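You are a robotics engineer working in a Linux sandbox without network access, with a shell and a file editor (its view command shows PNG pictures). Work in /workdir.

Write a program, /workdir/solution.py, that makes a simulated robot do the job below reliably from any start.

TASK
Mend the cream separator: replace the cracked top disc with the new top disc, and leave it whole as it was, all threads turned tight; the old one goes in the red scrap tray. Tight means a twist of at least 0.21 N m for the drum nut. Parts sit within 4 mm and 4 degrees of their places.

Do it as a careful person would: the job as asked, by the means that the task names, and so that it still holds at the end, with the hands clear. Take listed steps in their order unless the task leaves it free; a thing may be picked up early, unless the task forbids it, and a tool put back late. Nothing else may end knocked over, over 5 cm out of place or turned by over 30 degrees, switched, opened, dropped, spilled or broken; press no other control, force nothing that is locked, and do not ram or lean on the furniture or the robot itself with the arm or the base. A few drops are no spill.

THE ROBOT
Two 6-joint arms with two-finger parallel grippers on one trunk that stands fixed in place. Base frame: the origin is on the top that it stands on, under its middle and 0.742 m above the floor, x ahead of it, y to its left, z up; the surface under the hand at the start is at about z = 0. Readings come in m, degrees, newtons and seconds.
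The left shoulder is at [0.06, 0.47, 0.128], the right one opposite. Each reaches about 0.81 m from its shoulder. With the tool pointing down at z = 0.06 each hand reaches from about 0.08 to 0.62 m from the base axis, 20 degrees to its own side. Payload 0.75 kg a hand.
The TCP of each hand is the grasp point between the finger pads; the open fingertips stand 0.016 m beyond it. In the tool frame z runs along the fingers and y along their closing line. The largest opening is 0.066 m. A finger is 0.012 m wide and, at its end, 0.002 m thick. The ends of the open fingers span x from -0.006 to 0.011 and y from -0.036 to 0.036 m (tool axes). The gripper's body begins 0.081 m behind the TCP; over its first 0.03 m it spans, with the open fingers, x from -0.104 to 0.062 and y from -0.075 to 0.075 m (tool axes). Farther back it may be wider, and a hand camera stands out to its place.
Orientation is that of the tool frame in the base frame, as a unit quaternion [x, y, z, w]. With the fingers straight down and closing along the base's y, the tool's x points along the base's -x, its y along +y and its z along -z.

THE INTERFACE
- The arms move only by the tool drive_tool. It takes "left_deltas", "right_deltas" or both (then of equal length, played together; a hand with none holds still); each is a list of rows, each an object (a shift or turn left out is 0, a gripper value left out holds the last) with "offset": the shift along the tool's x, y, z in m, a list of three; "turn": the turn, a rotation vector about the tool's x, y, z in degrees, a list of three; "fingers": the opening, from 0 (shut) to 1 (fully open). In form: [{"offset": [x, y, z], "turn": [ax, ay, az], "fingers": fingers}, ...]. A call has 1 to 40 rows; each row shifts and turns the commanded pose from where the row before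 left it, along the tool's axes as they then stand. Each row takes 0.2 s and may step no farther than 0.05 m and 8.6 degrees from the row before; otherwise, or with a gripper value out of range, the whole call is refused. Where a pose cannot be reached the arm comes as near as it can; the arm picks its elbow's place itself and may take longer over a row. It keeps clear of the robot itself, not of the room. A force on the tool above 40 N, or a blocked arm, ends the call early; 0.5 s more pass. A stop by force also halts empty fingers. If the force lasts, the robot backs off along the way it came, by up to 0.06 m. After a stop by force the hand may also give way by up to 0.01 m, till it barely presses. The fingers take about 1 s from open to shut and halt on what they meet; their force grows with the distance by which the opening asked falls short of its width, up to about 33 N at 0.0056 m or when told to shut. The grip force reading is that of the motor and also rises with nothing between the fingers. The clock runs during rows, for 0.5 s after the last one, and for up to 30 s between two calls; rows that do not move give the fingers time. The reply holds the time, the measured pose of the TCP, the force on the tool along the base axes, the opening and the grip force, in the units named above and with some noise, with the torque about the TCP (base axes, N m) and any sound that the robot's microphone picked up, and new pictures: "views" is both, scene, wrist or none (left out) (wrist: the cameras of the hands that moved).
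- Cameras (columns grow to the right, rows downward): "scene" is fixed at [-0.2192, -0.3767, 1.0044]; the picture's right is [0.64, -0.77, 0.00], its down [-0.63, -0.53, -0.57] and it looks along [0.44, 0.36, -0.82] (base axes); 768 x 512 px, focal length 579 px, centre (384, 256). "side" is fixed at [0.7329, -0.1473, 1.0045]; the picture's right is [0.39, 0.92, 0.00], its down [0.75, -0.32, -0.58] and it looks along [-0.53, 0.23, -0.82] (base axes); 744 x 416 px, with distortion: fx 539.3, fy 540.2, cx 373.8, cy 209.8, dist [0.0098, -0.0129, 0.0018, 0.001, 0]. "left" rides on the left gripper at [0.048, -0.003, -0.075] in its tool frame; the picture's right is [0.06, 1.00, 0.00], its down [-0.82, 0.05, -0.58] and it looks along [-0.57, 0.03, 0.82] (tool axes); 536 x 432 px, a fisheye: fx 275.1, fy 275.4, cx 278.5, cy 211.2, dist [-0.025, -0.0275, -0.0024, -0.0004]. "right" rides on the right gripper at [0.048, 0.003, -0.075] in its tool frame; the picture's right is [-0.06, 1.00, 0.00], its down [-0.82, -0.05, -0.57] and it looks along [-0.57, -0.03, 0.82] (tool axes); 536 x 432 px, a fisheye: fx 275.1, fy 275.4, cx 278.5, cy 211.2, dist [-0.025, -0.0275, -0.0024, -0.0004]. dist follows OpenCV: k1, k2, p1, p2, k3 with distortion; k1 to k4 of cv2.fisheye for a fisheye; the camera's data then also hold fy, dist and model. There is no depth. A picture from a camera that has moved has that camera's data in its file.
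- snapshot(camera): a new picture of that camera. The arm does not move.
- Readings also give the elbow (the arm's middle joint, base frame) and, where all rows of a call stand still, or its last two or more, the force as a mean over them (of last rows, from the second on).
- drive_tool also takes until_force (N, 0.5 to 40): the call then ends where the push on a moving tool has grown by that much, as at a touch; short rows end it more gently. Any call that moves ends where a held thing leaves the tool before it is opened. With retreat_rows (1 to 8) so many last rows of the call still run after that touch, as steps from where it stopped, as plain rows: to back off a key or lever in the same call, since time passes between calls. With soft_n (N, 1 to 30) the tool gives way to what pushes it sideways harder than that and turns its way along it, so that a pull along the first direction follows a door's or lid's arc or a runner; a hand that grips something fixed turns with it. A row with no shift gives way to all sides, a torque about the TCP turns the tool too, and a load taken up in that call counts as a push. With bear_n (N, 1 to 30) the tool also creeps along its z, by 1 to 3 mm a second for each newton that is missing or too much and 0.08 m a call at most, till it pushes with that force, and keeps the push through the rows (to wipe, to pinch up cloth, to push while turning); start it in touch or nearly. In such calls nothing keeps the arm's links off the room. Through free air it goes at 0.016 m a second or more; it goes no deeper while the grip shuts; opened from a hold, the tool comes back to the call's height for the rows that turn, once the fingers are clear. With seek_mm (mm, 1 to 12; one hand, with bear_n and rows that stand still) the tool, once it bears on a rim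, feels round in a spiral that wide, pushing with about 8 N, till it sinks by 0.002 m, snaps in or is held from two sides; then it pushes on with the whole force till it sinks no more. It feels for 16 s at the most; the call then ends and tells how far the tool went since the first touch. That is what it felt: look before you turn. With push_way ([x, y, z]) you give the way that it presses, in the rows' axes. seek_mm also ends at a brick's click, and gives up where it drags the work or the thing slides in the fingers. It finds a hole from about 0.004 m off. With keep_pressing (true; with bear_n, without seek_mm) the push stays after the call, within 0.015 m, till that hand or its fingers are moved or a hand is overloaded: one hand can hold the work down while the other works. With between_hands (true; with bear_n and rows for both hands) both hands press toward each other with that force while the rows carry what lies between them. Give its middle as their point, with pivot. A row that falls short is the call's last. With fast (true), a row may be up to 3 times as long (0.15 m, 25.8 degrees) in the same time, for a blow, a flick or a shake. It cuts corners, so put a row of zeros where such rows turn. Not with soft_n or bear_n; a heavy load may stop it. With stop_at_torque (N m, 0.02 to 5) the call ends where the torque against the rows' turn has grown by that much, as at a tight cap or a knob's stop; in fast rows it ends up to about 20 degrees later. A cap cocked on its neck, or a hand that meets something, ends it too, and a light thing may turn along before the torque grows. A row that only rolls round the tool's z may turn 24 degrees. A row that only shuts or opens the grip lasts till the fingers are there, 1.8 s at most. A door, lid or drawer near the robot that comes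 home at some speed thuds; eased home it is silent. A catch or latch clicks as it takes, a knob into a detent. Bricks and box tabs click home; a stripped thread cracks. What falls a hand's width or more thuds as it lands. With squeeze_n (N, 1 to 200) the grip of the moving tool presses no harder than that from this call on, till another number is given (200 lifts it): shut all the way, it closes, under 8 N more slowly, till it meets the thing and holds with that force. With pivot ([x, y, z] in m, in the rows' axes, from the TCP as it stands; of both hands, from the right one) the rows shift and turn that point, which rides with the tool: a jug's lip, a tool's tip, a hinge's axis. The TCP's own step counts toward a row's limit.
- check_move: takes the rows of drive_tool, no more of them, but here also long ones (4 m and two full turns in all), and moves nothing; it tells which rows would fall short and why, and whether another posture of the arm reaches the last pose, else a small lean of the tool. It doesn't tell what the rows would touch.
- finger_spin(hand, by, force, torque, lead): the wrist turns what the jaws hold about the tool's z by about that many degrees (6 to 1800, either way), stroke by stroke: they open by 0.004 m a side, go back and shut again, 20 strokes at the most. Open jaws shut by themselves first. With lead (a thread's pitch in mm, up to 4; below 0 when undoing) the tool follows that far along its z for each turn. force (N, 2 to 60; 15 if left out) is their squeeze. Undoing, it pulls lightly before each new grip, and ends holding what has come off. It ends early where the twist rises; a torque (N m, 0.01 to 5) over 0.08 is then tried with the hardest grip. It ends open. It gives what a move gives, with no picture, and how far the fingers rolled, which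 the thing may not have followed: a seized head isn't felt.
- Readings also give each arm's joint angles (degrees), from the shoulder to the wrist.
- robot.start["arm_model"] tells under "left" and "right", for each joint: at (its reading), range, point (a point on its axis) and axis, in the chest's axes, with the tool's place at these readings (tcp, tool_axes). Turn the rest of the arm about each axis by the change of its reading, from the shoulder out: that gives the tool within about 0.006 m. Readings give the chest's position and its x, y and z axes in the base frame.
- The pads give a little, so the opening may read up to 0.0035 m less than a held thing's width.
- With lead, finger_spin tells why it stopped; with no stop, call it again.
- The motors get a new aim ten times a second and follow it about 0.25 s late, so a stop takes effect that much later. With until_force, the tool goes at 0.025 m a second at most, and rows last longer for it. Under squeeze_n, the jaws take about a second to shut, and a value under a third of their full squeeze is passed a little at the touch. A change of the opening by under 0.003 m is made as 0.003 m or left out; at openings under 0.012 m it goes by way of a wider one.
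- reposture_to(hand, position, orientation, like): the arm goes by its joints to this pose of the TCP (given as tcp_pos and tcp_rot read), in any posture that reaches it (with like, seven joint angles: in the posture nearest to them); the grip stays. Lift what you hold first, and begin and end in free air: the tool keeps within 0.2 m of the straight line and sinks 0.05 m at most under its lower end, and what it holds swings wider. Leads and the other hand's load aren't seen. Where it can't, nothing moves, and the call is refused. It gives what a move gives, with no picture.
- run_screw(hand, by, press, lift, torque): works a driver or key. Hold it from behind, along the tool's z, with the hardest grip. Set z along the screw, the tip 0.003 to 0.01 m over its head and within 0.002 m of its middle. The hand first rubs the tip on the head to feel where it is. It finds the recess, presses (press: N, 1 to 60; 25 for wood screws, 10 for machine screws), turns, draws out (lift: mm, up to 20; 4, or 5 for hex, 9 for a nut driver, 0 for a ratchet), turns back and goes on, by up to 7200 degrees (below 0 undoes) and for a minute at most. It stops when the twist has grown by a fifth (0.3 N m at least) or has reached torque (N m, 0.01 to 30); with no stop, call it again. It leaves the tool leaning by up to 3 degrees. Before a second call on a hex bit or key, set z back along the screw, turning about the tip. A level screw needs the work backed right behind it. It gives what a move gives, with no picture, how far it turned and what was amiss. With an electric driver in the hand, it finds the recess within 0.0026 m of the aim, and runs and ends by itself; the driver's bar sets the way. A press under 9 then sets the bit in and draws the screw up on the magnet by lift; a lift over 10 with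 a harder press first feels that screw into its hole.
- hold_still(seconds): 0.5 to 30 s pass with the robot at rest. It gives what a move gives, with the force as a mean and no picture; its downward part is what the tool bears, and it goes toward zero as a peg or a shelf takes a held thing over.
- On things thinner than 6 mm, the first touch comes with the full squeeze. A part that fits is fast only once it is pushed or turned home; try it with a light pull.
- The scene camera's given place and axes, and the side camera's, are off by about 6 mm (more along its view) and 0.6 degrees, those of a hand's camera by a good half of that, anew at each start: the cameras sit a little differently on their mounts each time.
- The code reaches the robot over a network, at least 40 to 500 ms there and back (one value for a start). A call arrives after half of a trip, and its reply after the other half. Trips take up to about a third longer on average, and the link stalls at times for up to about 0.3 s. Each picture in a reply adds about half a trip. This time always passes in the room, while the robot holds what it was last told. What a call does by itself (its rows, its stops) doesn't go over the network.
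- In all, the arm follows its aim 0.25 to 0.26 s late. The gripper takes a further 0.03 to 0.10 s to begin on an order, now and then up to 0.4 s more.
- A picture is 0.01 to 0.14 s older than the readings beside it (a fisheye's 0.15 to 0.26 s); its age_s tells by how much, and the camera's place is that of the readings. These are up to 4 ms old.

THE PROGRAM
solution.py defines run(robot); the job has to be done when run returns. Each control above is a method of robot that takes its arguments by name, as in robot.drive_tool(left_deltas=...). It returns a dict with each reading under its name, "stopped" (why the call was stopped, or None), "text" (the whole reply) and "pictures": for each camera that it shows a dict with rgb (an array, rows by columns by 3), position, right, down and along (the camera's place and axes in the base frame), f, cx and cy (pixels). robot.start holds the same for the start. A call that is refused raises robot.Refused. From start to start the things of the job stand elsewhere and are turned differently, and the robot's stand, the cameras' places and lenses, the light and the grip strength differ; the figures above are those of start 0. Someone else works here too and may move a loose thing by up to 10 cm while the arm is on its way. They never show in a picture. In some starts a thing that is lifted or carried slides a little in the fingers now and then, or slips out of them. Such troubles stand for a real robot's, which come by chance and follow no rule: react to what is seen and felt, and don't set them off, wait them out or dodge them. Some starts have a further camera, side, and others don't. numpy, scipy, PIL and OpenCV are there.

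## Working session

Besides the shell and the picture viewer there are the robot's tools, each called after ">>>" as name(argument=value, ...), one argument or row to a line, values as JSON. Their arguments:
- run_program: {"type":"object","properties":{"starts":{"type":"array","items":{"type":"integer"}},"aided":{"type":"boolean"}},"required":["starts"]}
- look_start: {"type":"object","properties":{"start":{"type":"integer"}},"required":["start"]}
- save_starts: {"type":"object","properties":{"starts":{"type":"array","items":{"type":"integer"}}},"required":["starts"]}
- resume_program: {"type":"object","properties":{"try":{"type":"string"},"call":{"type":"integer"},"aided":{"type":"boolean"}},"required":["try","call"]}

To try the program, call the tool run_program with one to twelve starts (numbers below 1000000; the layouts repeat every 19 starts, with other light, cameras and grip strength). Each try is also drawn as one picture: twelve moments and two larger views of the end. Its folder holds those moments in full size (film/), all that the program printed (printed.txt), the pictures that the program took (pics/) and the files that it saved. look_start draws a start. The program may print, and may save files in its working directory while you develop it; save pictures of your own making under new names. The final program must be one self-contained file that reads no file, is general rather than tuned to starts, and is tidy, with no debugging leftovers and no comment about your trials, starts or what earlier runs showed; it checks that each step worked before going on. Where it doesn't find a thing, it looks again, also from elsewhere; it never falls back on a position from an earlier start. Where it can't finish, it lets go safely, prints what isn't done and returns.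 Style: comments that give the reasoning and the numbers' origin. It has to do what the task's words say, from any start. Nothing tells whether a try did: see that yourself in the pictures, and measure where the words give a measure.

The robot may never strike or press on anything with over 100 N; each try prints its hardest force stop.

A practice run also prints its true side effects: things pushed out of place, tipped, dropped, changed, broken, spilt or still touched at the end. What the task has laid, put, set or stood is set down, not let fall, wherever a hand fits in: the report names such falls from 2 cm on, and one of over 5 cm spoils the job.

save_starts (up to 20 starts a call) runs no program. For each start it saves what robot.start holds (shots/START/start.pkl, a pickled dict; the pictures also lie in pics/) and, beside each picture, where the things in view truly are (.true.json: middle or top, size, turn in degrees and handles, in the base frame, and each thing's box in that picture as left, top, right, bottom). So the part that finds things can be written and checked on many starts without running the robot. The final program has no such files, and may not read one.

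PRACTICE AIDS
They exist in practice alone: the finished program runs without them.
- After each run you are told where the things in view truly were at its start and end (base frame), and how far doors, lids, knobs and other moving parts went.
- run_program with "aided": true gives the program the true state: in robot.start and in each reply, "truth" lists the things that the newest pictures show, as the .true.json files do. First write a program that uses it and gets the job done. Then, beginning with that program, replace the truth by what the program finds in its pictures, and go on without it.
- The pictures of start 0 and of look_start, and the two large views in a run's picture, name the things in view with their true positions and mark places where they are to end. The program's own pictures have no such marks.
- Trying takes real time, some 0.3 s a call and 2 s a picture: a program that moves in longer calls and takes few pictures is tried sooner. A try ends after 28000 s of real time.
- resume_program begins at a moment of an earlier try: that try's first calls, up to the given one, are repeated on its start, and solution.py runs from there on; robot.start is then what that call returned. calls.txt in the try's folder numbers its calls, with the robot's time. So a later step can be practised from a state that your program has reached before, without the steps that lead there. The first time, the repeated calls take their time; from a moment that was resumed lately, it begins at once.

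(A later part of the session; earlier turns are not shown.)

```bash
cd /workdir; cat src/e_scene.py
```

```text
# ------------------------------------------------------------------ finding things

BOARD_TOP = 12 * MM
TRAY_FLOOR = 4 * MM
BOARD_HALF = np.array([0.16, 0.38])
# Each part's seat on the base: its height in mm and its heading in degrees.
SEATS = {"old disc": (90, 0), "hood": (90, 0), "nut": (132, 0), "blue spout": (70, 110), "yellow spout": (103, -110), "bowl": (143, 0)}
THREAD = 10.5 * MM              # how far the nut rises before it is free
ALL_ROUND = turns(3)
PIPE_CONTRAST = 0.35            # a pipe in view gives 0.6 to 1, other things seldom over 0.25
TILE = 0.08
TILES = np.array([(x, y, BOARD_TOP) for x in np.arange(0.1, 0.55, TILE) for y in np.arange(-0.44, 0.45, TILE)])
# The ways in which a fallen part may lean or lie, about 15 degrees apart.
ASKEW = [pose(turn=tilt * DEG * turn[:3, 0]) for tilt in range(0, 121, 15)
         for turn in turns(int(15 / max(np.sin(tilt * DEG), 0.04)))]


class Scene:
    """The arms, the cameras and the parts, and the ways of looking at them."""

    def __init__(self, robot):
        self.robot, self.belief = robot, Belief()
        self.arms = {side: Arm(robot, self.belief, side) for side in ("left", "right")}
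        self.fixed = {name: Frame(self.belief, camera_pose(picture), spread(6, 9, 0.6, 0.6))
                      for name, picture in robot.start["pictures"].items() if name not in self.arms}
        self.parts = {name: Part(self.belief, name, body, PIPES.get(name, ())) for name, body in SHAPES.items()}
        self.base, self.board, self.tray = (self.parts[name] for name in ("base", "board", "tray"))
        self.seats = {}
        for name, (height, heading) in SEATS.items():
            self.seats[name] = Frame(self.belief, pose(height * MM * UP, heading * DEG * UP), spread(0, 0, 0, 0.7), self.base)
            self.parts[name].reset(np.eye(4), spread(0.7, 0.2, 0.1, 0), self.seats[name])
        self.seats["new disc"] = self.seats["old disc"]
        self.spouts = [self.parts["blue spout"], self.parts["yellow spout"]]

    def family(self, frame):
        return [part for part in self.belief.parts if part.rides_on(frame)]

    def bodies(self, frame):
        return [part.body for part in self.family(frame)]

    def loose(self):
        """The things that stand on the table by themselves, as far as they have been found."""
        return [part for part in self.belief.parts if part.parent is None and part is not self.board and part.found()]

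    def stands(self, part):
        """Whether a loose part stands on its foot, if only aslant over the board's edge."""
        return tilt_of(part.pose()) < 22 * DEG and part.pose()[2, 3] < BOARD_TOP + 15 * MM

    def jostle(self):
        """Admits that a touch may have pushed the separator, and the spouts on it within their play."""
        self.base.loosen(spread(0.6, 0, 0, 0))
        for spout in self.spouts:
            if spout.rides_on(self.base):
                spout.loosen(spread(0.7, 0, 0, 1.5))

    # -- pictures

    def fixed_views(self):
        views = [View(self.robot.snapshot(camera=name)["pictures"][name], camera) for name, camera in self.fixed.items()]
        for view in views:
            for ball in np.vstack([arm.bulk() for arm in self.arms.values()]):
                radius = view.focal[0] * ball[3] / np.linalg.norm(ball[:3] - view.camera.pose()[:3, 3])
                cv2.circle(view.open, np.int32(view.pixels(ball[:3])), int(radius), 0, -1)
        return views

    def hand_view(self, arm, masked=True):
        picture = self.robot.snapshot(camera=arm.side)["pictures"][arm.side]
        arm.register(camera_pose(picture) @ inverse(arm.mount))
        view = View(picture, arm.camera)
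        height, width = view.open.shape
        rows, columns = np.mgrid[:height, :width]
        view.open[np.hypot(columns - view.centre[0], rows - view.centre[1]) > 1.01 * view.focal[0]] = 0    # the lens's rim
        for sign, border in ((1, width), (-1, 0)) if masked else ():
            corners = (FINGER_SHADOW + [0, arm.opening / 2, 0]) * [1, sign, 1]
            line = view.pixels(carry(arm.pose(), np.concatenate(np.linspace(corners[:-1], corners[1:], 4, axis=1))))
            cv2.fillPoly(view.open, [np.int32(np.vstack([line, (border, line[-1, 1]), (border, height), (line[0, 0], height)]))], 0)
        return view

    def calibrate(self, arm):
        """Finds the hand's camera from how it sees the fingers."""
        fingers = Part(self.belief, "fingers", [Wire((np.array(edge) + [0, arm.opening / 2 / MM, 0]) * [1, sign, 1], 1, False)
                                                for edge in FINGER_EDGES for sign in (1, -1)])
        fingers.reset(np.eye(4), spread(0.15, 0.15, 0, 0), arm)
        self.see(self.hand_view(arm, masked=False), [fingers])
        self.belief.parts.remove(fingers)

    def see(self, view, parts, least=0.5):
        """Corrects the belief by this view, if at least that share of the parts' edges shows."""
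        fit = Fit(view, parts).search()
        seen = fit.shown.sum() > 10 and fit.match() > least
        fit.accept() if seen else fit.reject()
        return seen

    def follow(self, view, part, doubts, only=None, least=0.45):
        """Sees a part with all that rides on it, allowing for ever more movement until it fits.
        A fit that needs more freedom has to be clearly better than the one before. The pipes are
        left out: among so many edges they count too little to be sure of, yet would fix the heading.
        Returns whether it fits, or None where too little of it is in sight."""
        saved, best = self.belief.save(), (-np.inf, 0, None)
        for doubt in doubts:
            self.belief.restore(saved)
            part.loosen(doubt)
            fit = Fit(view, only or self.bodies(part)).search()
            fit.accept()
            if fit.shown.sum() > 10 and fit.score > best[0] + 2:
                best = fit.score, fit.match(), self.belief.save()
            if best[1] > max(least, 0.65) or fit.shown.sum() <= 10:
                break
        self.belief.restore(best[2] if best[1] > least else saved)
        return best[2] and bool(best[1] > least)

    def pipe_contrast(self, view, spout):
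        """For each of the turns ALL_ROUND, how much more the pipe's strip in the picture has the
        spout's colour than the strips 12 degrees to either side."""
        axis = carry(spout.pipe.shapes[0].place, np.outer(np.linspace(12, 48, 5) * MM, UP))
        colours = view.colours(np.vstack([carry(spout.pose() @ turn, axis) for turn in ALL_ROUND]))
        mix, plain = TINTS[spout.name]
        share = np.clip((colours @ mix - plain) / 0.3, 0, 1).reshape(len(ALL_ROUND), -1)
        return np.nan_to_num(share - np.fmax(np.roll(share, 4, 0), np.roll(share, -4, 0))).mean(1)

    def see_pipes(self, view):
        """A spout's ring fits however it is turned, so its heading is found from its pipe alone:
        by its edges where it is believed to be, or else by its colour and then by its edges."""
        for spout in self.spouts:
            if self.follow(view, spout, [0, spread(0, 0, 0, 5)], [spout.pipe], least=0.7):
                continue
            saved, contrast = self.belief.save(), self.pipe_contrast(view, spout)
            if contrast.max() > PIPE_CONTRAST:
                turn = ALL_ROUND[contrast.argmax()]
                spout.hand_to(spout.parent, turn)
                if not self.follow(view, spout, [spread(0, 0, 0, 5)], [spout.pipe], least=0.6):
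                    self.belief.restore(saved)
                elif abs(heading_of(turn)) > 15 * DEG:
                    raise Mishap(f"the {spout.name} points another way")

    def orient(self, views):
        """Turns the separator so that the pipes on it lie where their colours show. Returns whether they do."""
        contrasts = [self.pipe_contrast(view, spout) for view in views for spout in self.spouts if spout.rides_on(self.base)]
        if contrasts:
            self.base.hand_to(None, ALL_ROUND[np.argmax(sum(contrasts))])
        return not contrasts or np.max(sum(contrasts)) > PIPE_CONTRAST

    def see_board(self):
        """The separator stands in the middle of its board."""
        self.board.reset(pose(-BOARD_TOP * UP), spread(10, 0, 0, 3), self.base)
        self.board.hand_to(None)
        for view in self.fixed_views():
            self.see(view, [self.board], least=0.3)

    # -- searching

    def backdrop(self, view, part):
        """The edges of all else that has been found, as they would show without this part."""
        here, part.local = part.local, pose(-9 * UP)
        outline = Outline(view, [other.body for other in self.belief.parts if other.found() or other is part])
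        part.local = here
        return outline

    def scan(self, view, part, tiles, stances, reach):
        """Slides the part's outline over the table in each stance, and returns the best poses that
        lie apart. Edges that belong to other things don't count."""
        edges, known = view.edge_map(3), self.backdrop(view, part)
        taken = np.zeros(edges.shape, np.uint8)
        for pixel, way in zip(known.pixels[known.open], known.bins[known.open]):
            cv2.circle(taken[way], np.int32(pixel), 4, 1, -1)
        edges = np.where(taken, np.minimum(edges, 0), edges)
        steps = np.arange(-reach, reach + MM, 5 * MM)
        shifts = np.array([(x, y, 0) for x in steps for y in steps])
        found, part.parent = [], None
        for tile in tiles:
            for stance in stances:
                part.local = pose(tile) @ stance
                outline = Outline(view, self.bodies(part))
                some = slice(None, None, len(outline.points) // 300 + 1)
                pixels = view.pixels(outline.points[some] + shifts[:, None])
                weights = outline.weights[some] / (outline.weights[some].sum() + 20)
                scores = view.read(edges, pixels, outline.bins[some]) @ weights
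                found.append((scores.max(), pose(shifts[scores.argmax()]) @ part.local))
        best = []
        for _, T in sorted(found, key=lambda item: -item[0])[:200]:
            if all(np.linalg.norm((T - other)[:3, 2:] * [0.04, 1]) > 0.02 for other in best):
                best.append(T)
        return best

    def overhang(self, T):
        """How far a place lies beyond the board's edge; negative on the board."""
        return np.max(np.abs(carry(inverse(self.board.pose()), T[:3, 3])[:2]) - BOARD_HALF)

    def footing(self, part, T):
        """For a part that stands about there: its pose, the doubt of that, and the frame that both are given in."""
        if self.tray.found() and COVER[part.name][0, 3] < 40 * MM and np.linalg.norm(T[:2, 3] - self.tray.pose()[:2, 3]) < 45 * MM:
            return lifted(inverse(self.tray.pose()) @ T, TRAY_FLOOR), spread(15, 0.3, 0.1, 6), self.tray
        if part is self.base or self.overhang(T) < -10 * MM:
            return T, spread(15, 0.3, 0.1, 6), None
        return raised(T, -BOARD_TOP / 2), spread(15, 5, 9, 6), None      # on the table, or aslant over the board's edge

    def plausible(self, view, part):
        """No part stands inside another or in the leaflet, and the tray is red: its hue is below
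        20 degrees, that of the wood above."""
        T = part.pose()
        if part is self.base:
            return True
        if carry(inverse(self.board.pose()), T[:3, 3])[0] > BOARD_HALF[0] or self.stands(part) and any(
                np.linalg.norm(T[:2, 3] - other.pose()[:2, 3]) < 0.8 * (COVER[part.name][0, 3] + COVER[other.name][0, 3])
                for other in self.loose() if not part.rides_on(other)):
            return False
        inside = view.pixels(carry(T, [(x, y, 0.02) for x in (-0.04, 0, 0.04) for y in (-0.035, 0, 0.035)]))
        hue, saturation, _ = view.read(cv2.cvtColor(view.rgb, cv2.COLOR_RGB2HSV).transpose(2, 0, 1), inside, slice(None))
        return part is not self.tray or np.mean(((hue <= 10) | (hue > 170)) & (saturation > 90)) > 0.6

    def borrowed(self, view, part):
        """Round things are easily seen in each other's edges. This is the share of the part's edges that the
        other things would show without it, too: up to 0.76 where it sits on them, 0.84 and more for a phantom."""
        own, rest = Outline(view, self.bodies(part)), self.backdrop(view, part)
        same = (np.linalg.norm(own.pixels[:, None] - rest.pixels, axis=2) < 3) & (np.abs(own.normals @ rest.normals.T) > 0.9)
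        return np.average(same.any(1), weights=own.weights * own.open + 1e-9)

    def standing(self, view, part, within=np.inf):
        """The likeliest upright poses of a part by one view, up to that far from where it was.
        Each comes with its doubt and the frame that both are given in."""
        last, seat, found = part.pose(), self.seats.get(part.name), []
        tiles = TILES[np.linalg.norm(TILES[:, :2] - last[:2, 3], axis=1) < within + 0.7 * TILE]
        for T in self.scan(view, part, tiles, turns(15)[:12] if part is self.tray else [pose(turn=heading_of(last) * UP)], TILE / 2):
            part.reset(*self.footing(part, T))
            if len(found) < 5 and self.plausible(view, part):
                found.append(self.footing(part, T))
        if part is self.tray:                   # it is nearly square, so it may fit crosswise too
            found = [(self.scan(view, part, [T[:3, 3]], turns(5)[:36], 5 * MM)[0], *rest) for T, *rest in found]
            found += [(T @ turns(90)[1], *rest) for T, *rest in found]
        # A lost part may have fallen on its seat, true or askew. Only a hand's camera tells that for sure.
        if seat and view.fisheye and within == np.inf:
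            T = pose(THREAD * UP * (part.name == "nut"), heading_of(inverse(seat.pose()) @ last) * UP)
            found += [(T, spread(1.5, 1, 0.5, 6), seat), (raised(T, 8 * MM), spread(6, 6, 8, 6), seat)]
        return found

    def lying(self, view, part):
        """The same for a part that has tumbled off the separator. It may lean on that or lie on
        its shoulder, so it may be nearer to the camera than the scan over the board has it."""
        radius, middle = COVER[part.name][0, 3], COVER[part.name][:, 2].max() / 2 * UP
        stances = [pose(middle * abs(T[2, 2]) + radius * np.sin(tilt_of(T)) * UP) @ T @ pose(-middle) for T in ASKEW]
        tiles, found = TILES[np.linalg.norm(TILES[:, :2] - self.base.pose()[:2, 3], axis=1) < 0.25], []
        for T in self.scan(view, part, tiles, stances, TILE / 2)[:8]:
            nearer = np.r_[0.05 * (carry(inverse(T), view.camera.pose()[:3, 3]) - middle), 0, 0, 0]
            found.append((T, spread(6, 6, 8, 8, middle) + np.outer(nearer, nearer), None))
        return found

    def find(self, part, views, candidates):
        """Searches each view for the part, and takes the pose that all the views together bear out best."""
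        saved, best = self.belief.save(), (0, None)
        for view in views:
            for candidate in candidates(view, part):
                self.belief.restore(saved)
                part.reset(*candidate)
                score = self.witness(part, [view] + [other for other in views if other is not view])
                if score > best[0] and self.plausible(view, part) and self.borrowed(view, part) < 0.82:
                    best = score, self.belief.save()
            self.belief.restore(saved)
        self.belief.restore(best[1] or saved)
        return best[1] is not None

    def witness(self, part, views):
        """Fits a part that was just found in the first view to all views, and adds up how well that goes.
        True places show 72 % of their edges or more, the best of false ones about 64 %."""
        score = 0
        for view in views:
            fit = Fit(view, self.bodies(part)).search()
            if fit.shown.sum() > 12 and fit.match() > (0.66 if view is views[0] else 0.5):
                fit.accept()
                score += fit.score
            else:
                fit.reject()
                if view is views[0] or view.fisheye and fit.shown.sum() > 60:
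                    return 0
        return score if part is not self.base or self.orient(views) else 0

    def missing(self, part, views):
        """Whether some view ought to show the part about where it is believed to be, and none does."""
        saved, matches = self.belief.save(), []
        for view in views:
            part.loosen(spread(4, 0, 0, 0))         # fixed cameras and hands never quite agree
            fit = Fit(view, self.bodies(part)).search()
            matches += [fit.match()] * bool(fit.shown.sum() > 15)
            self.belief.restore(saved)
        return bool(matches) and max(matches) < 0.55

    def moved(self):
        """Checks with the fixed cameras that the loose things stand where they did. Returns those that don't."""
        views, moved = self.fixed_views(), []
        for part in self.loose():
            before = part.pose()[:3, 3]
            if self.missing(part, views) and self.find(part, views, partial(self.standing, within=0.12)):
                moved += [part] * bool(np.linalg.norm(part.pose()[:3, 3] - before) > 15 * MM)
        for view in views:
            self.see_pipes(view)
        return moved
```

```bash
cd /workdir; cat src/f_plan.py
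```

```text
# ------------------------------------------------------------------ planning

HEADROOM = 20 * MM      # kept over the separator on the way; the hand strays by about half of that
# The robot's own trunk and the feet of its arms, as cylinders like those of the parts.
FIXTURES = np.array([(0, 0, 1, 0.05), (0.06, 0.47, 0.15, 0.11), (0.06, -0.47, 0.15, 0.11)])
Plan = namedtuple("Plan", "cost arm grip goal")


class Planner:
    """Chooses the arm, the grip and the spot, by trying them all against reach and clearance."""

    def __init__(self, scene):
        self.scene = scene
        self.failures = []      # the tool poses at which something went wrong

    def obstacles(self, *left_out):
        """Cylinders for all that stands on the table, but for these frames and what rides on them."""
        parts = [part for loose in self.scene.loose() for part in self.scene.family(loose)
                 if not any(part.rides_on(frame) for frame in left_out)]
        return np.vstack([FIXTURES] + [np.c_[carry(part.pose(), COVER[part.name][:, :3]), COVER[part.name][:, 3]]
                                       for part in parts])

    def ceiling(self, *left_out):
        """The height at which fingertips or a part's foot pass over everything."""
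        return self.obstacles(*left_out)[len(FIXTURES):, 2].max(initial=0) + HEADROOM

    def gap(self, T, balls, cylinders, any_height=False):
        """For each pose, the room between balls that ride on it and the cylinders or the leaflet, which stands along
        the board's far edge and leans back by a quarter of its height. Only the fingers' ends may near the board."""
        centres = np.einsum("...ij,bj->...bi", T[..., :3, :3], balls[:, :3]) + T[..., None, :3, 3]
        x, _, z = np.moveaxis(carry(inverse(self.scene.board.pose()), centres), -1, 0)
        room = np.minimum(BOARD_HALF[0] + 5 * MM + 0.25 * z - x, z - BOARD_TOP + (any_height | (balls[:, 3] < 15 * MM)))
        for x, y, top, radius in cylinders:
            aside = np.hypot(centres[..., 0] - x, centres[..., 1] - y) - radius
            above = 0 if any_height else np.maximum(centres[..., 2] - top, 0)
            room = np.minimum(room, np.where(above > 0, np.hypot(np.maximum(aside, 0), above), aside))
        return np.min(room - balls[:, 3], -1)

    def grips(self, part):
        """Tool poses in the part's frame, with their costs. A hand may lean about its closing
        line, to reach farther or to right a fallen part. The nut has to lie on the axis that the wrist
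        rolls about. A spout is best taken beside its pipe, where the hand's camera sees how that points."""
        how, grips, costs = HANDLING[part.name], [], []
        pad = pose(-PAD * [part.name != "nut", 1, 1])
        piped = part in self.scene.spouts
        for bearing in range(30, 331, 15) if piped else range(0, 360, 15):
            wall = pose(turn=bearing * DEG * UP) @ pose((how.radius * MM, 0, how.height * MM), (0, how.slope * DEG, 0))
            for heading in (90, -90) if how.radius else (90,):
                for lean in range(-49, 50, 7):
                    grips.append(wall @ pose(turn=heading * DEG * UP) @ pose(turn=(0, (180 + lean) * DEG, 0)) @ pad)
                    costs.append(((lean - how.lean) / 14) ** 2 + piped * min(bearing * np.sign(heading) % 360 - 30, 45) / 5)
        return np.array(grips), np.array(costs)

    def effort(self, arm, part, places, grips, cylinders):
        """The cost of holding the part by each grip at each place, down there and up at the ceiling.
        A hand isn't held again within 4 cm and 20 degrees of where it has failed twice."""
        tools = places[:, None] @ grips
        rise = np.maximum(self.ceiling(part) - places[:, None, 2, 3], 0)
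        cost = arm.strain(tools) + arm.strain(lifted(tools, tools[..., 2, 3] + rise))
        cost += crowding(2.0 - sum((np.linalg.norm((tools - T)[..., :2, 3], axis=-1) < 0.04)
                                   & (np.linalg.norm((tools - T)[..., :3, :3], axis=(-1, -2)) < 0.5) for T in self.failures), 2)
        able = np.isfinite(cost)
        cost[able] += crowding(self.gap(tools[able], arm.balls(HANDLING[part.name].opening * MM), cylinders), 20 * MM)
        return cost

    def spots(self, part):
        """Free places on the board for the part, in the board's frame, with their costs. The
        big parts come off first and go to the far ends, which leaves room for the others."""
        radius = COVER[part.name][0, 3]
        board, edge = self.scene.board.pose(), BOARD_HALF - max(0.7 * radius + 26 * MM, 50 * MM)
        spots = np.array([pose((x, y, BOARD_TOP)) for x in np.linspace(-edge[0], edge[0], 11)
                          for y in np.linspace(-edge[1], edge[1], 33)])
        spots = (spots[:, None] @ turns(30 if part in self.scene.spouts else 60)).reshape(-1, 4, 4)
        costs = crowding(self.gap(board @ spots, COVER[part.name], self.obstacles(part), any_height=True) - 12 * MM, 30 * MM)
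        costs -= np.abs(spots[:, 1, 3]) * 5 * (radius > 0.05)
        return spots[np.isfinite(costs)], costs[np.isfinite(costs)]

    def goals(self, part, onto):
        """The poses, in that frame, in which the part may be set down on the board, the tray or a seat."""
        if onto is self.scene.board:
            return self.spots(part)
        goals = turns(360 if part in self.scene.spouts else 15)
        if onto is self.scene.tray:
            return lifted(goals, TRAY_FLOOR), np.zeros(len(goals))
        return goals, 4 * (1 - goals[:, 0, 0]) * (part.name == "bowl")          # best turned as it was

    def around(self, part, frame):
        """What a hand has to keep clear of at that frame. On the separator and in the tray the grips fit as they are."""
        return self.obstacles(part, *[home for home in (self.scene.base, self.scene.tray) if frame.rides_on(home)])

    def plan(self, part, onto, holder=None):
        """The best arm, grip and goal for bringing the part onto that frame, or None."""
        goals, goal_costs = self.goals(part, onto)
        places, start, best = onto.pose() @ goals, part.pose(), Plan(np.inf, None, None, None)
        for arm in [holder] if holder else self.scene.arms.values():
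            if holder:
                grips, costs = inverse(part.local)[None], np.zeros(1)
            else:
                grips, costs = self.grips(part)
                costs += self.effort(arm, part, start[None], grips, self.around(part, part))[0]
            if part.name == "nut" and (part.rides_on(self.scene.base) or onto.rides_on(self.scene.base)):
                costs[grips[:, 2, 2] > -np.cos(6 * DEG)] = np.inf               # no lean on the thread
            some = np.argsort(costs)[:min(np.isfinite(costs).sum(), 60000 // (len(goals) + 1))]
            if len(some) and len(goals):
                total = self.effort(arm, part, places, grips[some], self.around(part, onto)) + costs[some] + goal_costs[:, None]
                total += 0.3 * np.square(arm.roll(places[:, None] @ grips[some]) - arm.roll(start @ grips[some]))
                goal, grip = np.unravel_index(np.argmin(total), total.shape)
                if total[goal, grip] < best.cost:
                    best = Plan(total[goal, grip], arm, grips[some[grip]], goals[goal])
        return best if best.arm else None
```

```bash
cd /workdir; head -c 29000 src/g_job.py
```

```text
# ------------------------------------------------------------------ the job

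# The parts in the order in which they go to their places.
ORDER = ("old disc", "new disc", "hood", "nut", "blue spout", "yellow spout", "bowl")
PITCH = 1.75 * MM               # of the nut's right-hand thread
STROKE = 300 * DEG              # of the wrist, within its stops
# Twists in N m. The reading holds 0.04 of the wrist's friction and 0.03 of noise, so 0.31 is enough for the
# 0.21 asked for. A hard grip slides round the nut at 0.42 or more, so there is mostly room for a reserve.
SNUG, ENOUGH, TIGHT = 0.25, 0.31, 0.38


def holding(part, onto, goal, height=0.0):
    """The tool pose that puts the held part that high above a goal in the given frame."""
    return onto.pose() @ raised(goal, height) @ inverse(part.local)


class Job:
    def __init__(self, robot):
        self.scene = Scene(robot)
        self.planner = Planner(self.scene)
        self.parts, self.base, self.nut = self.scene.parts, self.scene.base, self.scene.parts["nut"]
        self.homes = {**self.scene.seats, "old disc": self.scene.tray}
        self.settings = Counter()       # how often each part has been set down where it is to end
        self.tightened = False

    # -- getting about

    def travel(self, arm, target):
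        """Goes up to where everything is cleared, and over to above a tool pose."""
        ceiling = self.planner.ceiling(arm)

        def above(T):
            lowest = carry(T, TIP)[2]
            if arm.held:        # a tilted part's rim hangs low, and by half as much again while it is righted
                held = T @ arm.held.local
                lowest = held[2, 3] - 1.5 * COVER[arm.held.name][0, 3] * np.sin(tilt_of(held))
            return raised(T, max(ceiling - lowest, 0))

        start = above(arm.pose())
        if start[2, 3] > arm.pose()[2, 3] + 5 * MM:
            arm.settle(raised(start, 4 * MM), within=8 * MM, height=8 * MM)
        if not arm.move(above(target)):
            raise Mishap(f"the {arm.side} hand was stopped on its way")

    def go_home(self, arm):
        """Takes the hand up in front of its shoulder, out of the other's way and out of the pictures."""
        if not arm.at_home():
            self.travel(arm, arm.home)

    def look(self, arm, aim=None):
        """Sees what the hand holds, and the thing that it aims at."""
        scene, view = self.scene, self.scene.hand_view(arm)
        if arm.held:
            grip = carry(inverse(arm.held.local), PAD)
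            if not (scene.follow(view, arm.held, [spread(0.3, 0.3, 0.7, 0.4, grip), spread(3, 3, 6, 4, grip)])
                    or scene.follow(view, arm.held, [spread(5, 5, 15, 10, grip)], least=0.6)):
                raise Mishap(f"the {arm.held.name} doesn't show in the hand")
        if aim is scene.board:
            for part in scene.loose():
                scene.follow(view, part, [spread(0.3, 0, 0, 0)])
        elif aim:
            self.sight(arm, view, aim)
        scene.see_pipes(view)
        return view

    def sight(self, arm, view, aim):
        """Sees the aim together with what it rests on. The separator is too heavy to have gone far,
        so where that doesn't fit, it is the arm or a part on top that is misjudged."""
        whole = aim
        while whole.parent:
            whole = whole.parent
        doubts = [spread(side, 0, 0, side / 2 * (whole is not self.base)) for side in (0.3, 6, 15)]
        if self.scene.follow(view, whole, doubts) is not False:
            return
        if whole is self.base:
            arm.loosen(arm.prior)
            if aim in self.parts.values() and aim is not whole:
                aim.loosen(spread(3, 3, 4, 0))
        else:
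            whole.forget()
        raise Mishap(f"the {whole.name} doesn't show where it was")

    def align(self, arm, aim, target, within, height):
        """Looks and corrects until the fingertips, or the foot of the held part, are that near their
        place. The target is a function, since every look changes where things are believed to be."""
        for _ in range(6):
            point = TIP if arm.held is None else arm.held.local[:3, 3]
            arm.settle(target(), within - 0.2 * MM, height - 0.2 * MM, point)
            self.look(arm, aim)
            if arm.near(target(), within, height, point):
                return
        if not arm.near(target(), 2 * within, 2 * height, point):
            raise Mishap(f"the {arm.side} hand doesn't get to its place")

    # -- picking up and setting down

    def reach(self, arm, part, grip):
        """Brings the open fingers round the part, along its axis from 12 mm over its top."""
        over = raised(grip, COVER[part.name][:, 2].max() - carry(grip, TIP)[2] + 12 * MM)
        arm.fingers(HANDLING[part.name].opening * MM)
        self.travel(arm, part.pose() @ over)
        self.look(arm, part)
        if arm.pose()[2, 3] > (part.pose() @ over)[2, 3] + 0.055:
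            arm.move(raised(part.pose() @ over, 0.04))
            self.look(arm, part)
        self.align(arm, part, lambda: part.pose() @ over, 3 * MM, 5 * MM)
        if arm.lower(part.pose() @ raised(grip, 1 * MM), part.pose()[:3, 2]) > 3 * MM:
            raise Mishap(f"the fingers are held up above the {part.name}")
        self.align(arm, part, lambda: part.pose() @ grip, 1.5 * MM, 2.5 * MM)

    def shut(self, arm, part):
        arm.fingers(0)
        if abs(arm.opening / MM - HANDLING[part.name].width) > 3 or arm.opening < 1.3 * MM:
            if arm.opening < 1.3 * MM:
                part.forget()
            raise Mishap(f"the grip on the {part.name} reads {arm.opening / MM:.1f} mm")

    def take_up(self, arm, part):
        """From now on the part rides in the hand."""
        part.hand_to(arm)
        part.loosen(spread(1, 1, 3, 2, carry(inverse(part.local), PAD)))
        arm.held = part

    def lift(self, arm, part, home):
        """Draws the part straight up: off the separator along its axis, with a look while there is little play."""
        if home.rides_on(self.base):
            seat = inverse(self.base.pose()) @ part.pose()
            for rise in (10 * MM, HANDLING[part.name].entry * MM + 5 * MM):
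                arm.move(holding(part, self.base, seat, rise), step=8 * MM)
                self.scene.jostle()
                self.look(arm, self.base)
        else:
            arm.move(raised(arm.pose(), 30 * MM), step=8 * MM)
            self.look(arm)

    def pick(self, arm, part, grip):
        self.reach(arm, part, grip)
        self.shut(arm, part)
        home = part.parent or self.scene.board
        self.take_up(arm, part)
        self.lift(arm, part, home)

    def bring(self, arm, part, onto, goal):
        """Carries the part to just above where it has little play, and lines it up there."""
        tool = partial(holding, part, onto, goal)
        self.travel(arm, tool())
        self.look(arm, onto)
        if onto.rides_on(self.base):
            entry = HANDLING[part.name].entry * MM
            self.align(arm, onto, partial(tool, arm.pose()[2, 3] - tool()[2, 3]), 1.5 * MM, 8 * MM)
            arm.lower(tool(entry + 2 * MM))
            self.align(arm, onto, partial(tool, entry + 3 * MM), 1 * MM, 5 * MM)
        else:
            if self.scene.moved():
                raise Mishap("things have been moved on the way")
            arm.move(tool(30 * MM))
            self.align(arm, onto, partial(tool, 15 * MM), 4 * MM, 5 * MM)

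    def put(self, arm, part, onto, goal):
        """Sets the held part down. Where it catches on the separator it is lined up anew just above,
        and then to one side after another, since the pictures may err by as much as its play."""
        self.bring(arm, part, onto, goal)
        seated, aim = onto.rides_on(self.base), goal
        for attempt, turn in enumerate(turns(45)[[0, 0, 4, 2, 6, 1, 5, 3, 7]]):
            left = arm.lower(holding(part, onto, aim))
            self.scene.jostle()
            if left < (2.5 if seated else 5) * MM:
                # The wide parts have 2 or 3 mm of play each, which must not add up.
                if seated and HANDLING[part.name].radius:
                    self.align(arm, onto, partial(holding, part, onto, goal), 1.2 * MM, 3 * MM)
                    arm.lower(holding(part, onto, goal))
                return self.let_go(arm, part, onto, goal)
            print(f"The {part.name} is held up {left / MM:.0f} mm above its place.")
            if not seated:
                break
            aim = pose(turn[:3, 0] * 0.8 * MM * (attempt > 0)) @ goal
            self.align(arm, onto, partial(holding, part, onto, aim, left + 8 * MM), 0.8 * MM, 5 * MM)
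        raise Mishap(f"the {part.name} doesn't go down")

    def let_go(self, arm, part, onto, goal):
        """Opens the fingers, draws them off and looks how the part has come to stand."""
        arm.held = None
        arm.fingers(arm.wide)
        part.hand_to(onto)
        part.reset(levelled(part.local, goal[2, 3]), spread(1.5, 0.3, 0.2, 1), onto)
        if onto is self.scene.board:
            part.hand_to(None)
        self.settings[part] += onto is self.homes[part.name]
        self.travel(arm, arm.pose())
        if not self.scene.follow(self.look(arm, part), part, [0, spread(3, 3, 4, 0)]):
            part.forget()
            raise Mishap(f"the {part.name} doesn't show where it was set down")
        if self.in_place(part):         # its seat now holds it, whatever dim pictures may suggest later
            part.reset(levelled(part.local, goal[2, 3]), spread(0.7, 0.2, 0.1, 0.7), onto)

    def fetch(self, part, onto):
        """Sees to it that a hand holds the part so that it can go onto that frame, and returns the plan
        for that. Where no grip serves both ends, the part is put down at another spot first."""
        if not isinstance(part.parent, Arm):
            plan = self.planner.plan(part, onto) or self.planner.plan(part, self.scene.board)
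            if plan is None:
                self.make_room(part)
                raise Mishap(f"no hand could get at the {part.name}")
            self.pick(plan.arm, part, plan.grip)
        plan = self.planner.plan(part, onto, part.parent)
        if plan is None:
            self.park(part.parent)
            raise Mishap(f"the {part.name} needs another grip")
        return plan

    def make_room(self, part):
        """Puts aside the nearest of the separator's other parts that a hand can take."""
        def gap(other):
            return np.linalg.norm(other.pose()[:2, 3] - part.pose()[:2, 3]) - COVER[other.name][0, 3]

        for other in sorted(self.scene.loose(), key=gap):
            if other.name in HANDLING and other is not part and self.planner.plan(other, self.scene.board):
                return self.transfer(other, self.scene.board)

    def park(self, arm):
        plan = self.planner.plan(arm.held, self.scene.board, arm)
        if plan is None:
            raise Mishap(f"there is no room for the {arm.held.name}")
        self.put(arm, arm.held, self.scene.board, plan.goal)

    def transfer(self, part, onto):
        plan = self.fetch(part, onto)
        self.put(plan.arm, part, onto, plan.goal)

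    # -- the nut

    def rolled(self, arm, place, roll):
        """The tool pose that holds the nut at that place with the wrist rolled to that angle."""
        return arm.poses(carry(place, (HANDLING["nut"].height * MM + PAD[2]) * UP), -place[:3, 2], roll)

    def grip_nut(self, arm, roll):
        """Takes the nut on its thread anew, with the wrist wound to that angle."""
        if np.linalg.norm(arm.pose()[:3, 3] - self.nut.pose()[:3, 3]) > 0.03:
            self.reach(arm, self.nut, inverse(self.nut.pose()) @ self.rolled(arm, self.nut.pose(), roll))
        else:
            arm.fingers(HANDLING["nut"].opening * MM)
            arm.spin(roll - arm.roll(arm.reading))
            self.align(arm, self.nut, lambda: self.rolled(arm, self.nut.pose(), roll), 1.5 * MM, 3 * MM)
        self.shut(arm, self.nut)

    def stroke(self, arm, angle, step, **stops):
        """Turns the nut, clockwise for a positive angle. Returns whether the whole stroke ran."""
        before = arm.roll(arm.reading)
        ran = arm.spin(angle, PITCH, step * DEG, **stops)
        self.nut.local = raised(self.nut.local, -PITCH * (arm.roll(arm.reading) - before) / (2 * np.pi))
        self.nut.loosen(spread(0, 1, 0, 0))
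        self.scene.jostle()
        self.look(arm, self.nut)
        return ran

    def nut_height(self):
        return (inverse(self.scene.seats["nut"].pose()) @ self.nut.pose())[2, 3]

    def on_thread(self):
        return self.nut.rides_on(self.base) and np.linalg.norm(self.nut.local[:2, 3]) < 4 * MM

    def leave_on_thread(self, arm):
        """From now on the nut rides on the spindle, and no more in the hand."""
        arm.held = None
        self.nut.reset(pose(self.nut_height() * UP), spread(0.3, 1, 0.1, 0), self.scene.seats["nut"])

    def nut_arm(self):
        plan = self.planner.plan(self.nut, self.scene.board)
        if plan is None:
            raise Mishap("no hand can turn the nut")
        return plan.arm

    def unscrew(self):
        """Ends with the nut in a hand. It takes 8 or 9 strokes, the first slow while the nut breaks loose."""
        arm, self.tightened = self.nut_arm(), False
        for stroke in range(14):
            self.grip_nut(arm, STROKE / 2)
            self.stroke(arm, -STROKE, 20 if stroke else 8)
            if self.nut_height() > THREAD - 2 * MM and self.comes_off(arm):
                return self.travel(arm, arm.pose())
        raise Mishap("the nut doesn't come off")

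    def comes_off(self, arm):
        """Pulls lightly and looks whether the nut has followed the hand."""
        low = arm.pose()
        self.take_up(arm, self.nut)
        self.nut.loosen(spread(0, 2, 0, 0))
        for _ in range(2):
            arm.move(raised(low, 9 * MM), step=3 * MM, until_force=10)
        self.look(arm, self.base)
        if self.nut_height() > THREAD + 3 * MM:
            return True
        arm.move(low, step=3 * MM)
        self.leave_on_thread(arm)
        return False

    def set_on_thread(self):
        """Sets the nut on the spindle and gives it a first stroke while it is still held true."""
        seat = self.scene.seats["nut"]
        arm = self.fetch(self.nut, seat).arm
        goal = pose(turn=heading_of(inverse(seat.pose()) @ self.rolled(arm, seat.pose(), -STROKE / 2) @ self.nut.local) * UP)
        self.bring(arm, self.nut, seat, goal)
        arm.lower(holding(self.nut, seat, goal, THREAD - 2 * MM))
        self.look(arm, seat)
        if self.nut_height() > THREAD + 1.5 * MM:
            raise Mishap("the nut doesn't sit on the spindle")
        self.leave_on_thread(arm)
        self.stroke(arm, STROKE, 12, stop_at_torque=SNUG)
        return arm

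    def tighten(self, arm):
        """Turns on in steps that add about 0.04 N m each, and returns the highest twist read at rest."""
        twist = 0
        for _ in range(16):
            if twist >= TIGHT or arm.roll(arm.reading) > ROLL_LIMIT:
                break
            arm.drive([{"turn": [0, 0, 1.5]}, {}, {}, {}])
            twist = max(twist, arm.twist)
        return twist

    def screw_down(self):
        """Runs the nut down, slowly on its last two turns. A cocked nut jams too, so the twist only counts at its seat."""
        arm, twists = self.nut_arm() if self.on_thread() else self.set_on_thread(), []
        for stroke in range(14):
            self.grip_nut(arm, -STROKE / 2)
            self.stroke(arm, STROKE, 12 if self.nut_height() > 2.5 * MM else 3, stop_at_torque=SNUG)
            if self.nut_height() < 1.5 * MM:
                twists.append(self.tighten(arm))
                self.tightened = twists[-1] >= TIGHT or sum(twist >= ENOUGH for twist in twists) > 1
            if self.tightened:
                return
            if stroke >= 3 and self.nut_height() > THREAD - 3 * MM:
                self.unscrew()
                raise Mishap("the nut hasn't taken its thread")
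        raise Mishap("the nut doesn't get tight")

    # -- keeping track

    def search(self, part):
        """Looks for a part with the fixed cameras, and then with each free hand from above the table.
        A part that isn't found standing may have fallen over."""
        scene = self.scene
        for candidates in (scene.standing, scene.lying) if part.name in HANDLING else (scene.standing,):
            if scene.find(part, scene.fixed_views(), candidates):
                return
            for arm in scene.arms.values():
                for share in () if arm.held else (1, 0.6, 0.2):
                    arm.move(arm.poses(arm.home[:3, 3] * [1.2, share, 1], -UP, 0))
                    found = scene.find(part, [scene.hand_view(arm)] + scene.fixed_views(), candidates)
                    arm.move(arm.home)
                    if found:
                        return
        raise Mishap(f"the {part.name} isn't found")

    def retrieve(self, arm):
        """Gives up a part that has left the hand, and looks from there where it has fallen."""
        part, arm.held = arm.held, None
        part.hand_to(None)
        arm.fingers(arm.wide)
        self.travel(arm, arm.pose())
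        if not self.scene.find(part, [self.scene.hand_view(arm)] + self.scene.fixed_views(), self.scene.standing):
            part.forget()

    def take_stock(self):
        """Gets the hands clear and finds out where everything is."""
        scene = self.scene
        for arm in scene.arms.values():
            if arm.has_lost():
                self.retrieve(arm)
            elif not arm.held and arm.opening < arm.wide - 3 * MM:
                arm.fingers(arm.wide)
            self.go_home(arm)
        if not self.base.found():
            self.search(self.base)
            scene.see_board()
        for part in scene.moved():
            print(f"The {part.name} has been moved.")
        for part in self.parts.values():
            if not part.found():
                self.search(part)

    def in_place(self, part):
        """Whether a part is where it is to end. The task allows 4 mm and 4 degrees, and the pictures
        err by most of a mm and by a degree. After each new setting a little more is let pass."""
        if part.parent is not self.homes[part.name]:
            return False
        if part is self.nut:
            return self.tightened
        if part.parent is self.scene.tray:
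            return self.settings[part] > 0
        turn = turn_of(part.local) if part in self.scene.spouts else np.cross(UP, part.local[:3, 2])
        slack = 0.3 * max(self.settings[part] - 1, 0)
        return np.linalg.norm(part.local[:3, 3]) / MM < 3.2 + slack and np.linalg.norm(turn) / DEG < 2.8 + slack

    def undone(self):
        """The first part that isn't in its place, and all that come after it."""
        parts = [self.parts[name] for name in ORDER]
        while parts and self.in_place(parts[0]):
            parts.pop(0)
        return parts

    # -- all of it

    def advance(self, part, *later):
        """Does the next step toward getting a part to its place. What has fallen over is stood up
        first, and what lies over the part comes off, from the top down."""
        fallen = [other for other in self.scene.loose() if not self.scene.stands(other)]
        over = [other for other in later if other.parent is not None] + fallen
        for arm in self.scene.arms.values():
            if arm.held not in (None, part) or arm.held and over:
                return self.park(arm)
        if over:
            if over[-1] is self.nut and self.on_thread():
                self.unscrew()
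            self.transfer(over[-1], self.scene.board)
        elif part is self.nut:
            self.screw_down()
        else:
            self.transfer(part, self.homes[part.name])

    def work(self):
        """The job takes twelve steps. Each is chosen from how things stand, which also mends what went wrong."""
        for arm in self.scene.arms.values():
            self.scene.calibrate(arm)
            arm.fingers(20 * MM)
            self.scene.calibrate(arm)
            arm.move(arm.home)
        failures = 0
        for _ in range(45):
            try:
                self.take_stock()
                if not self.undone():
                    return
                self.advance(*self.undone())
                failures = 0
            except Mishap as mishap:
                print(f"Looking again, since {mishap}.")
                self.planner.failures += [arm.pose() for arm in self.scene.arms.values() if not arm.at_home()]
                failures += 1
                if failures > 5:
                    return

    def leave(self):
        """Sets down what is still held, by feel, and gets the hands clear."""
        for arm in self.scene.arms.values():
            with suppress(Mishap):
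                if arm.held:
                    plan = self.planner.plan(arm.held, self.scene.board, arm)
                    if plan:
                        self.travel(arm, holding(arm.held, self.scene.board, plan.goal))
                    arm.lower(raised(arm.pose(), -arm.held.pose()[2, 3]))
            with suppress(Mishap):
                if arm.held:
                    arm.held.hand_to(None)
                arm.held = None
                arm.fingers(arm.wide)
                self.go_home(arm)


def run(robot):
    job = Job(robot)
    job.work()
    job.leave()
    undone = [part.name for part in job.undone() if not job.in_place(part)]
    print(f"Not done, as these aren't in place: {', '.join(undone)}." if undone else "The separator is mended.")
```

```bash
cd /workdir; tail -c +29001 src/g_job.py
```

```text
(no output)
```

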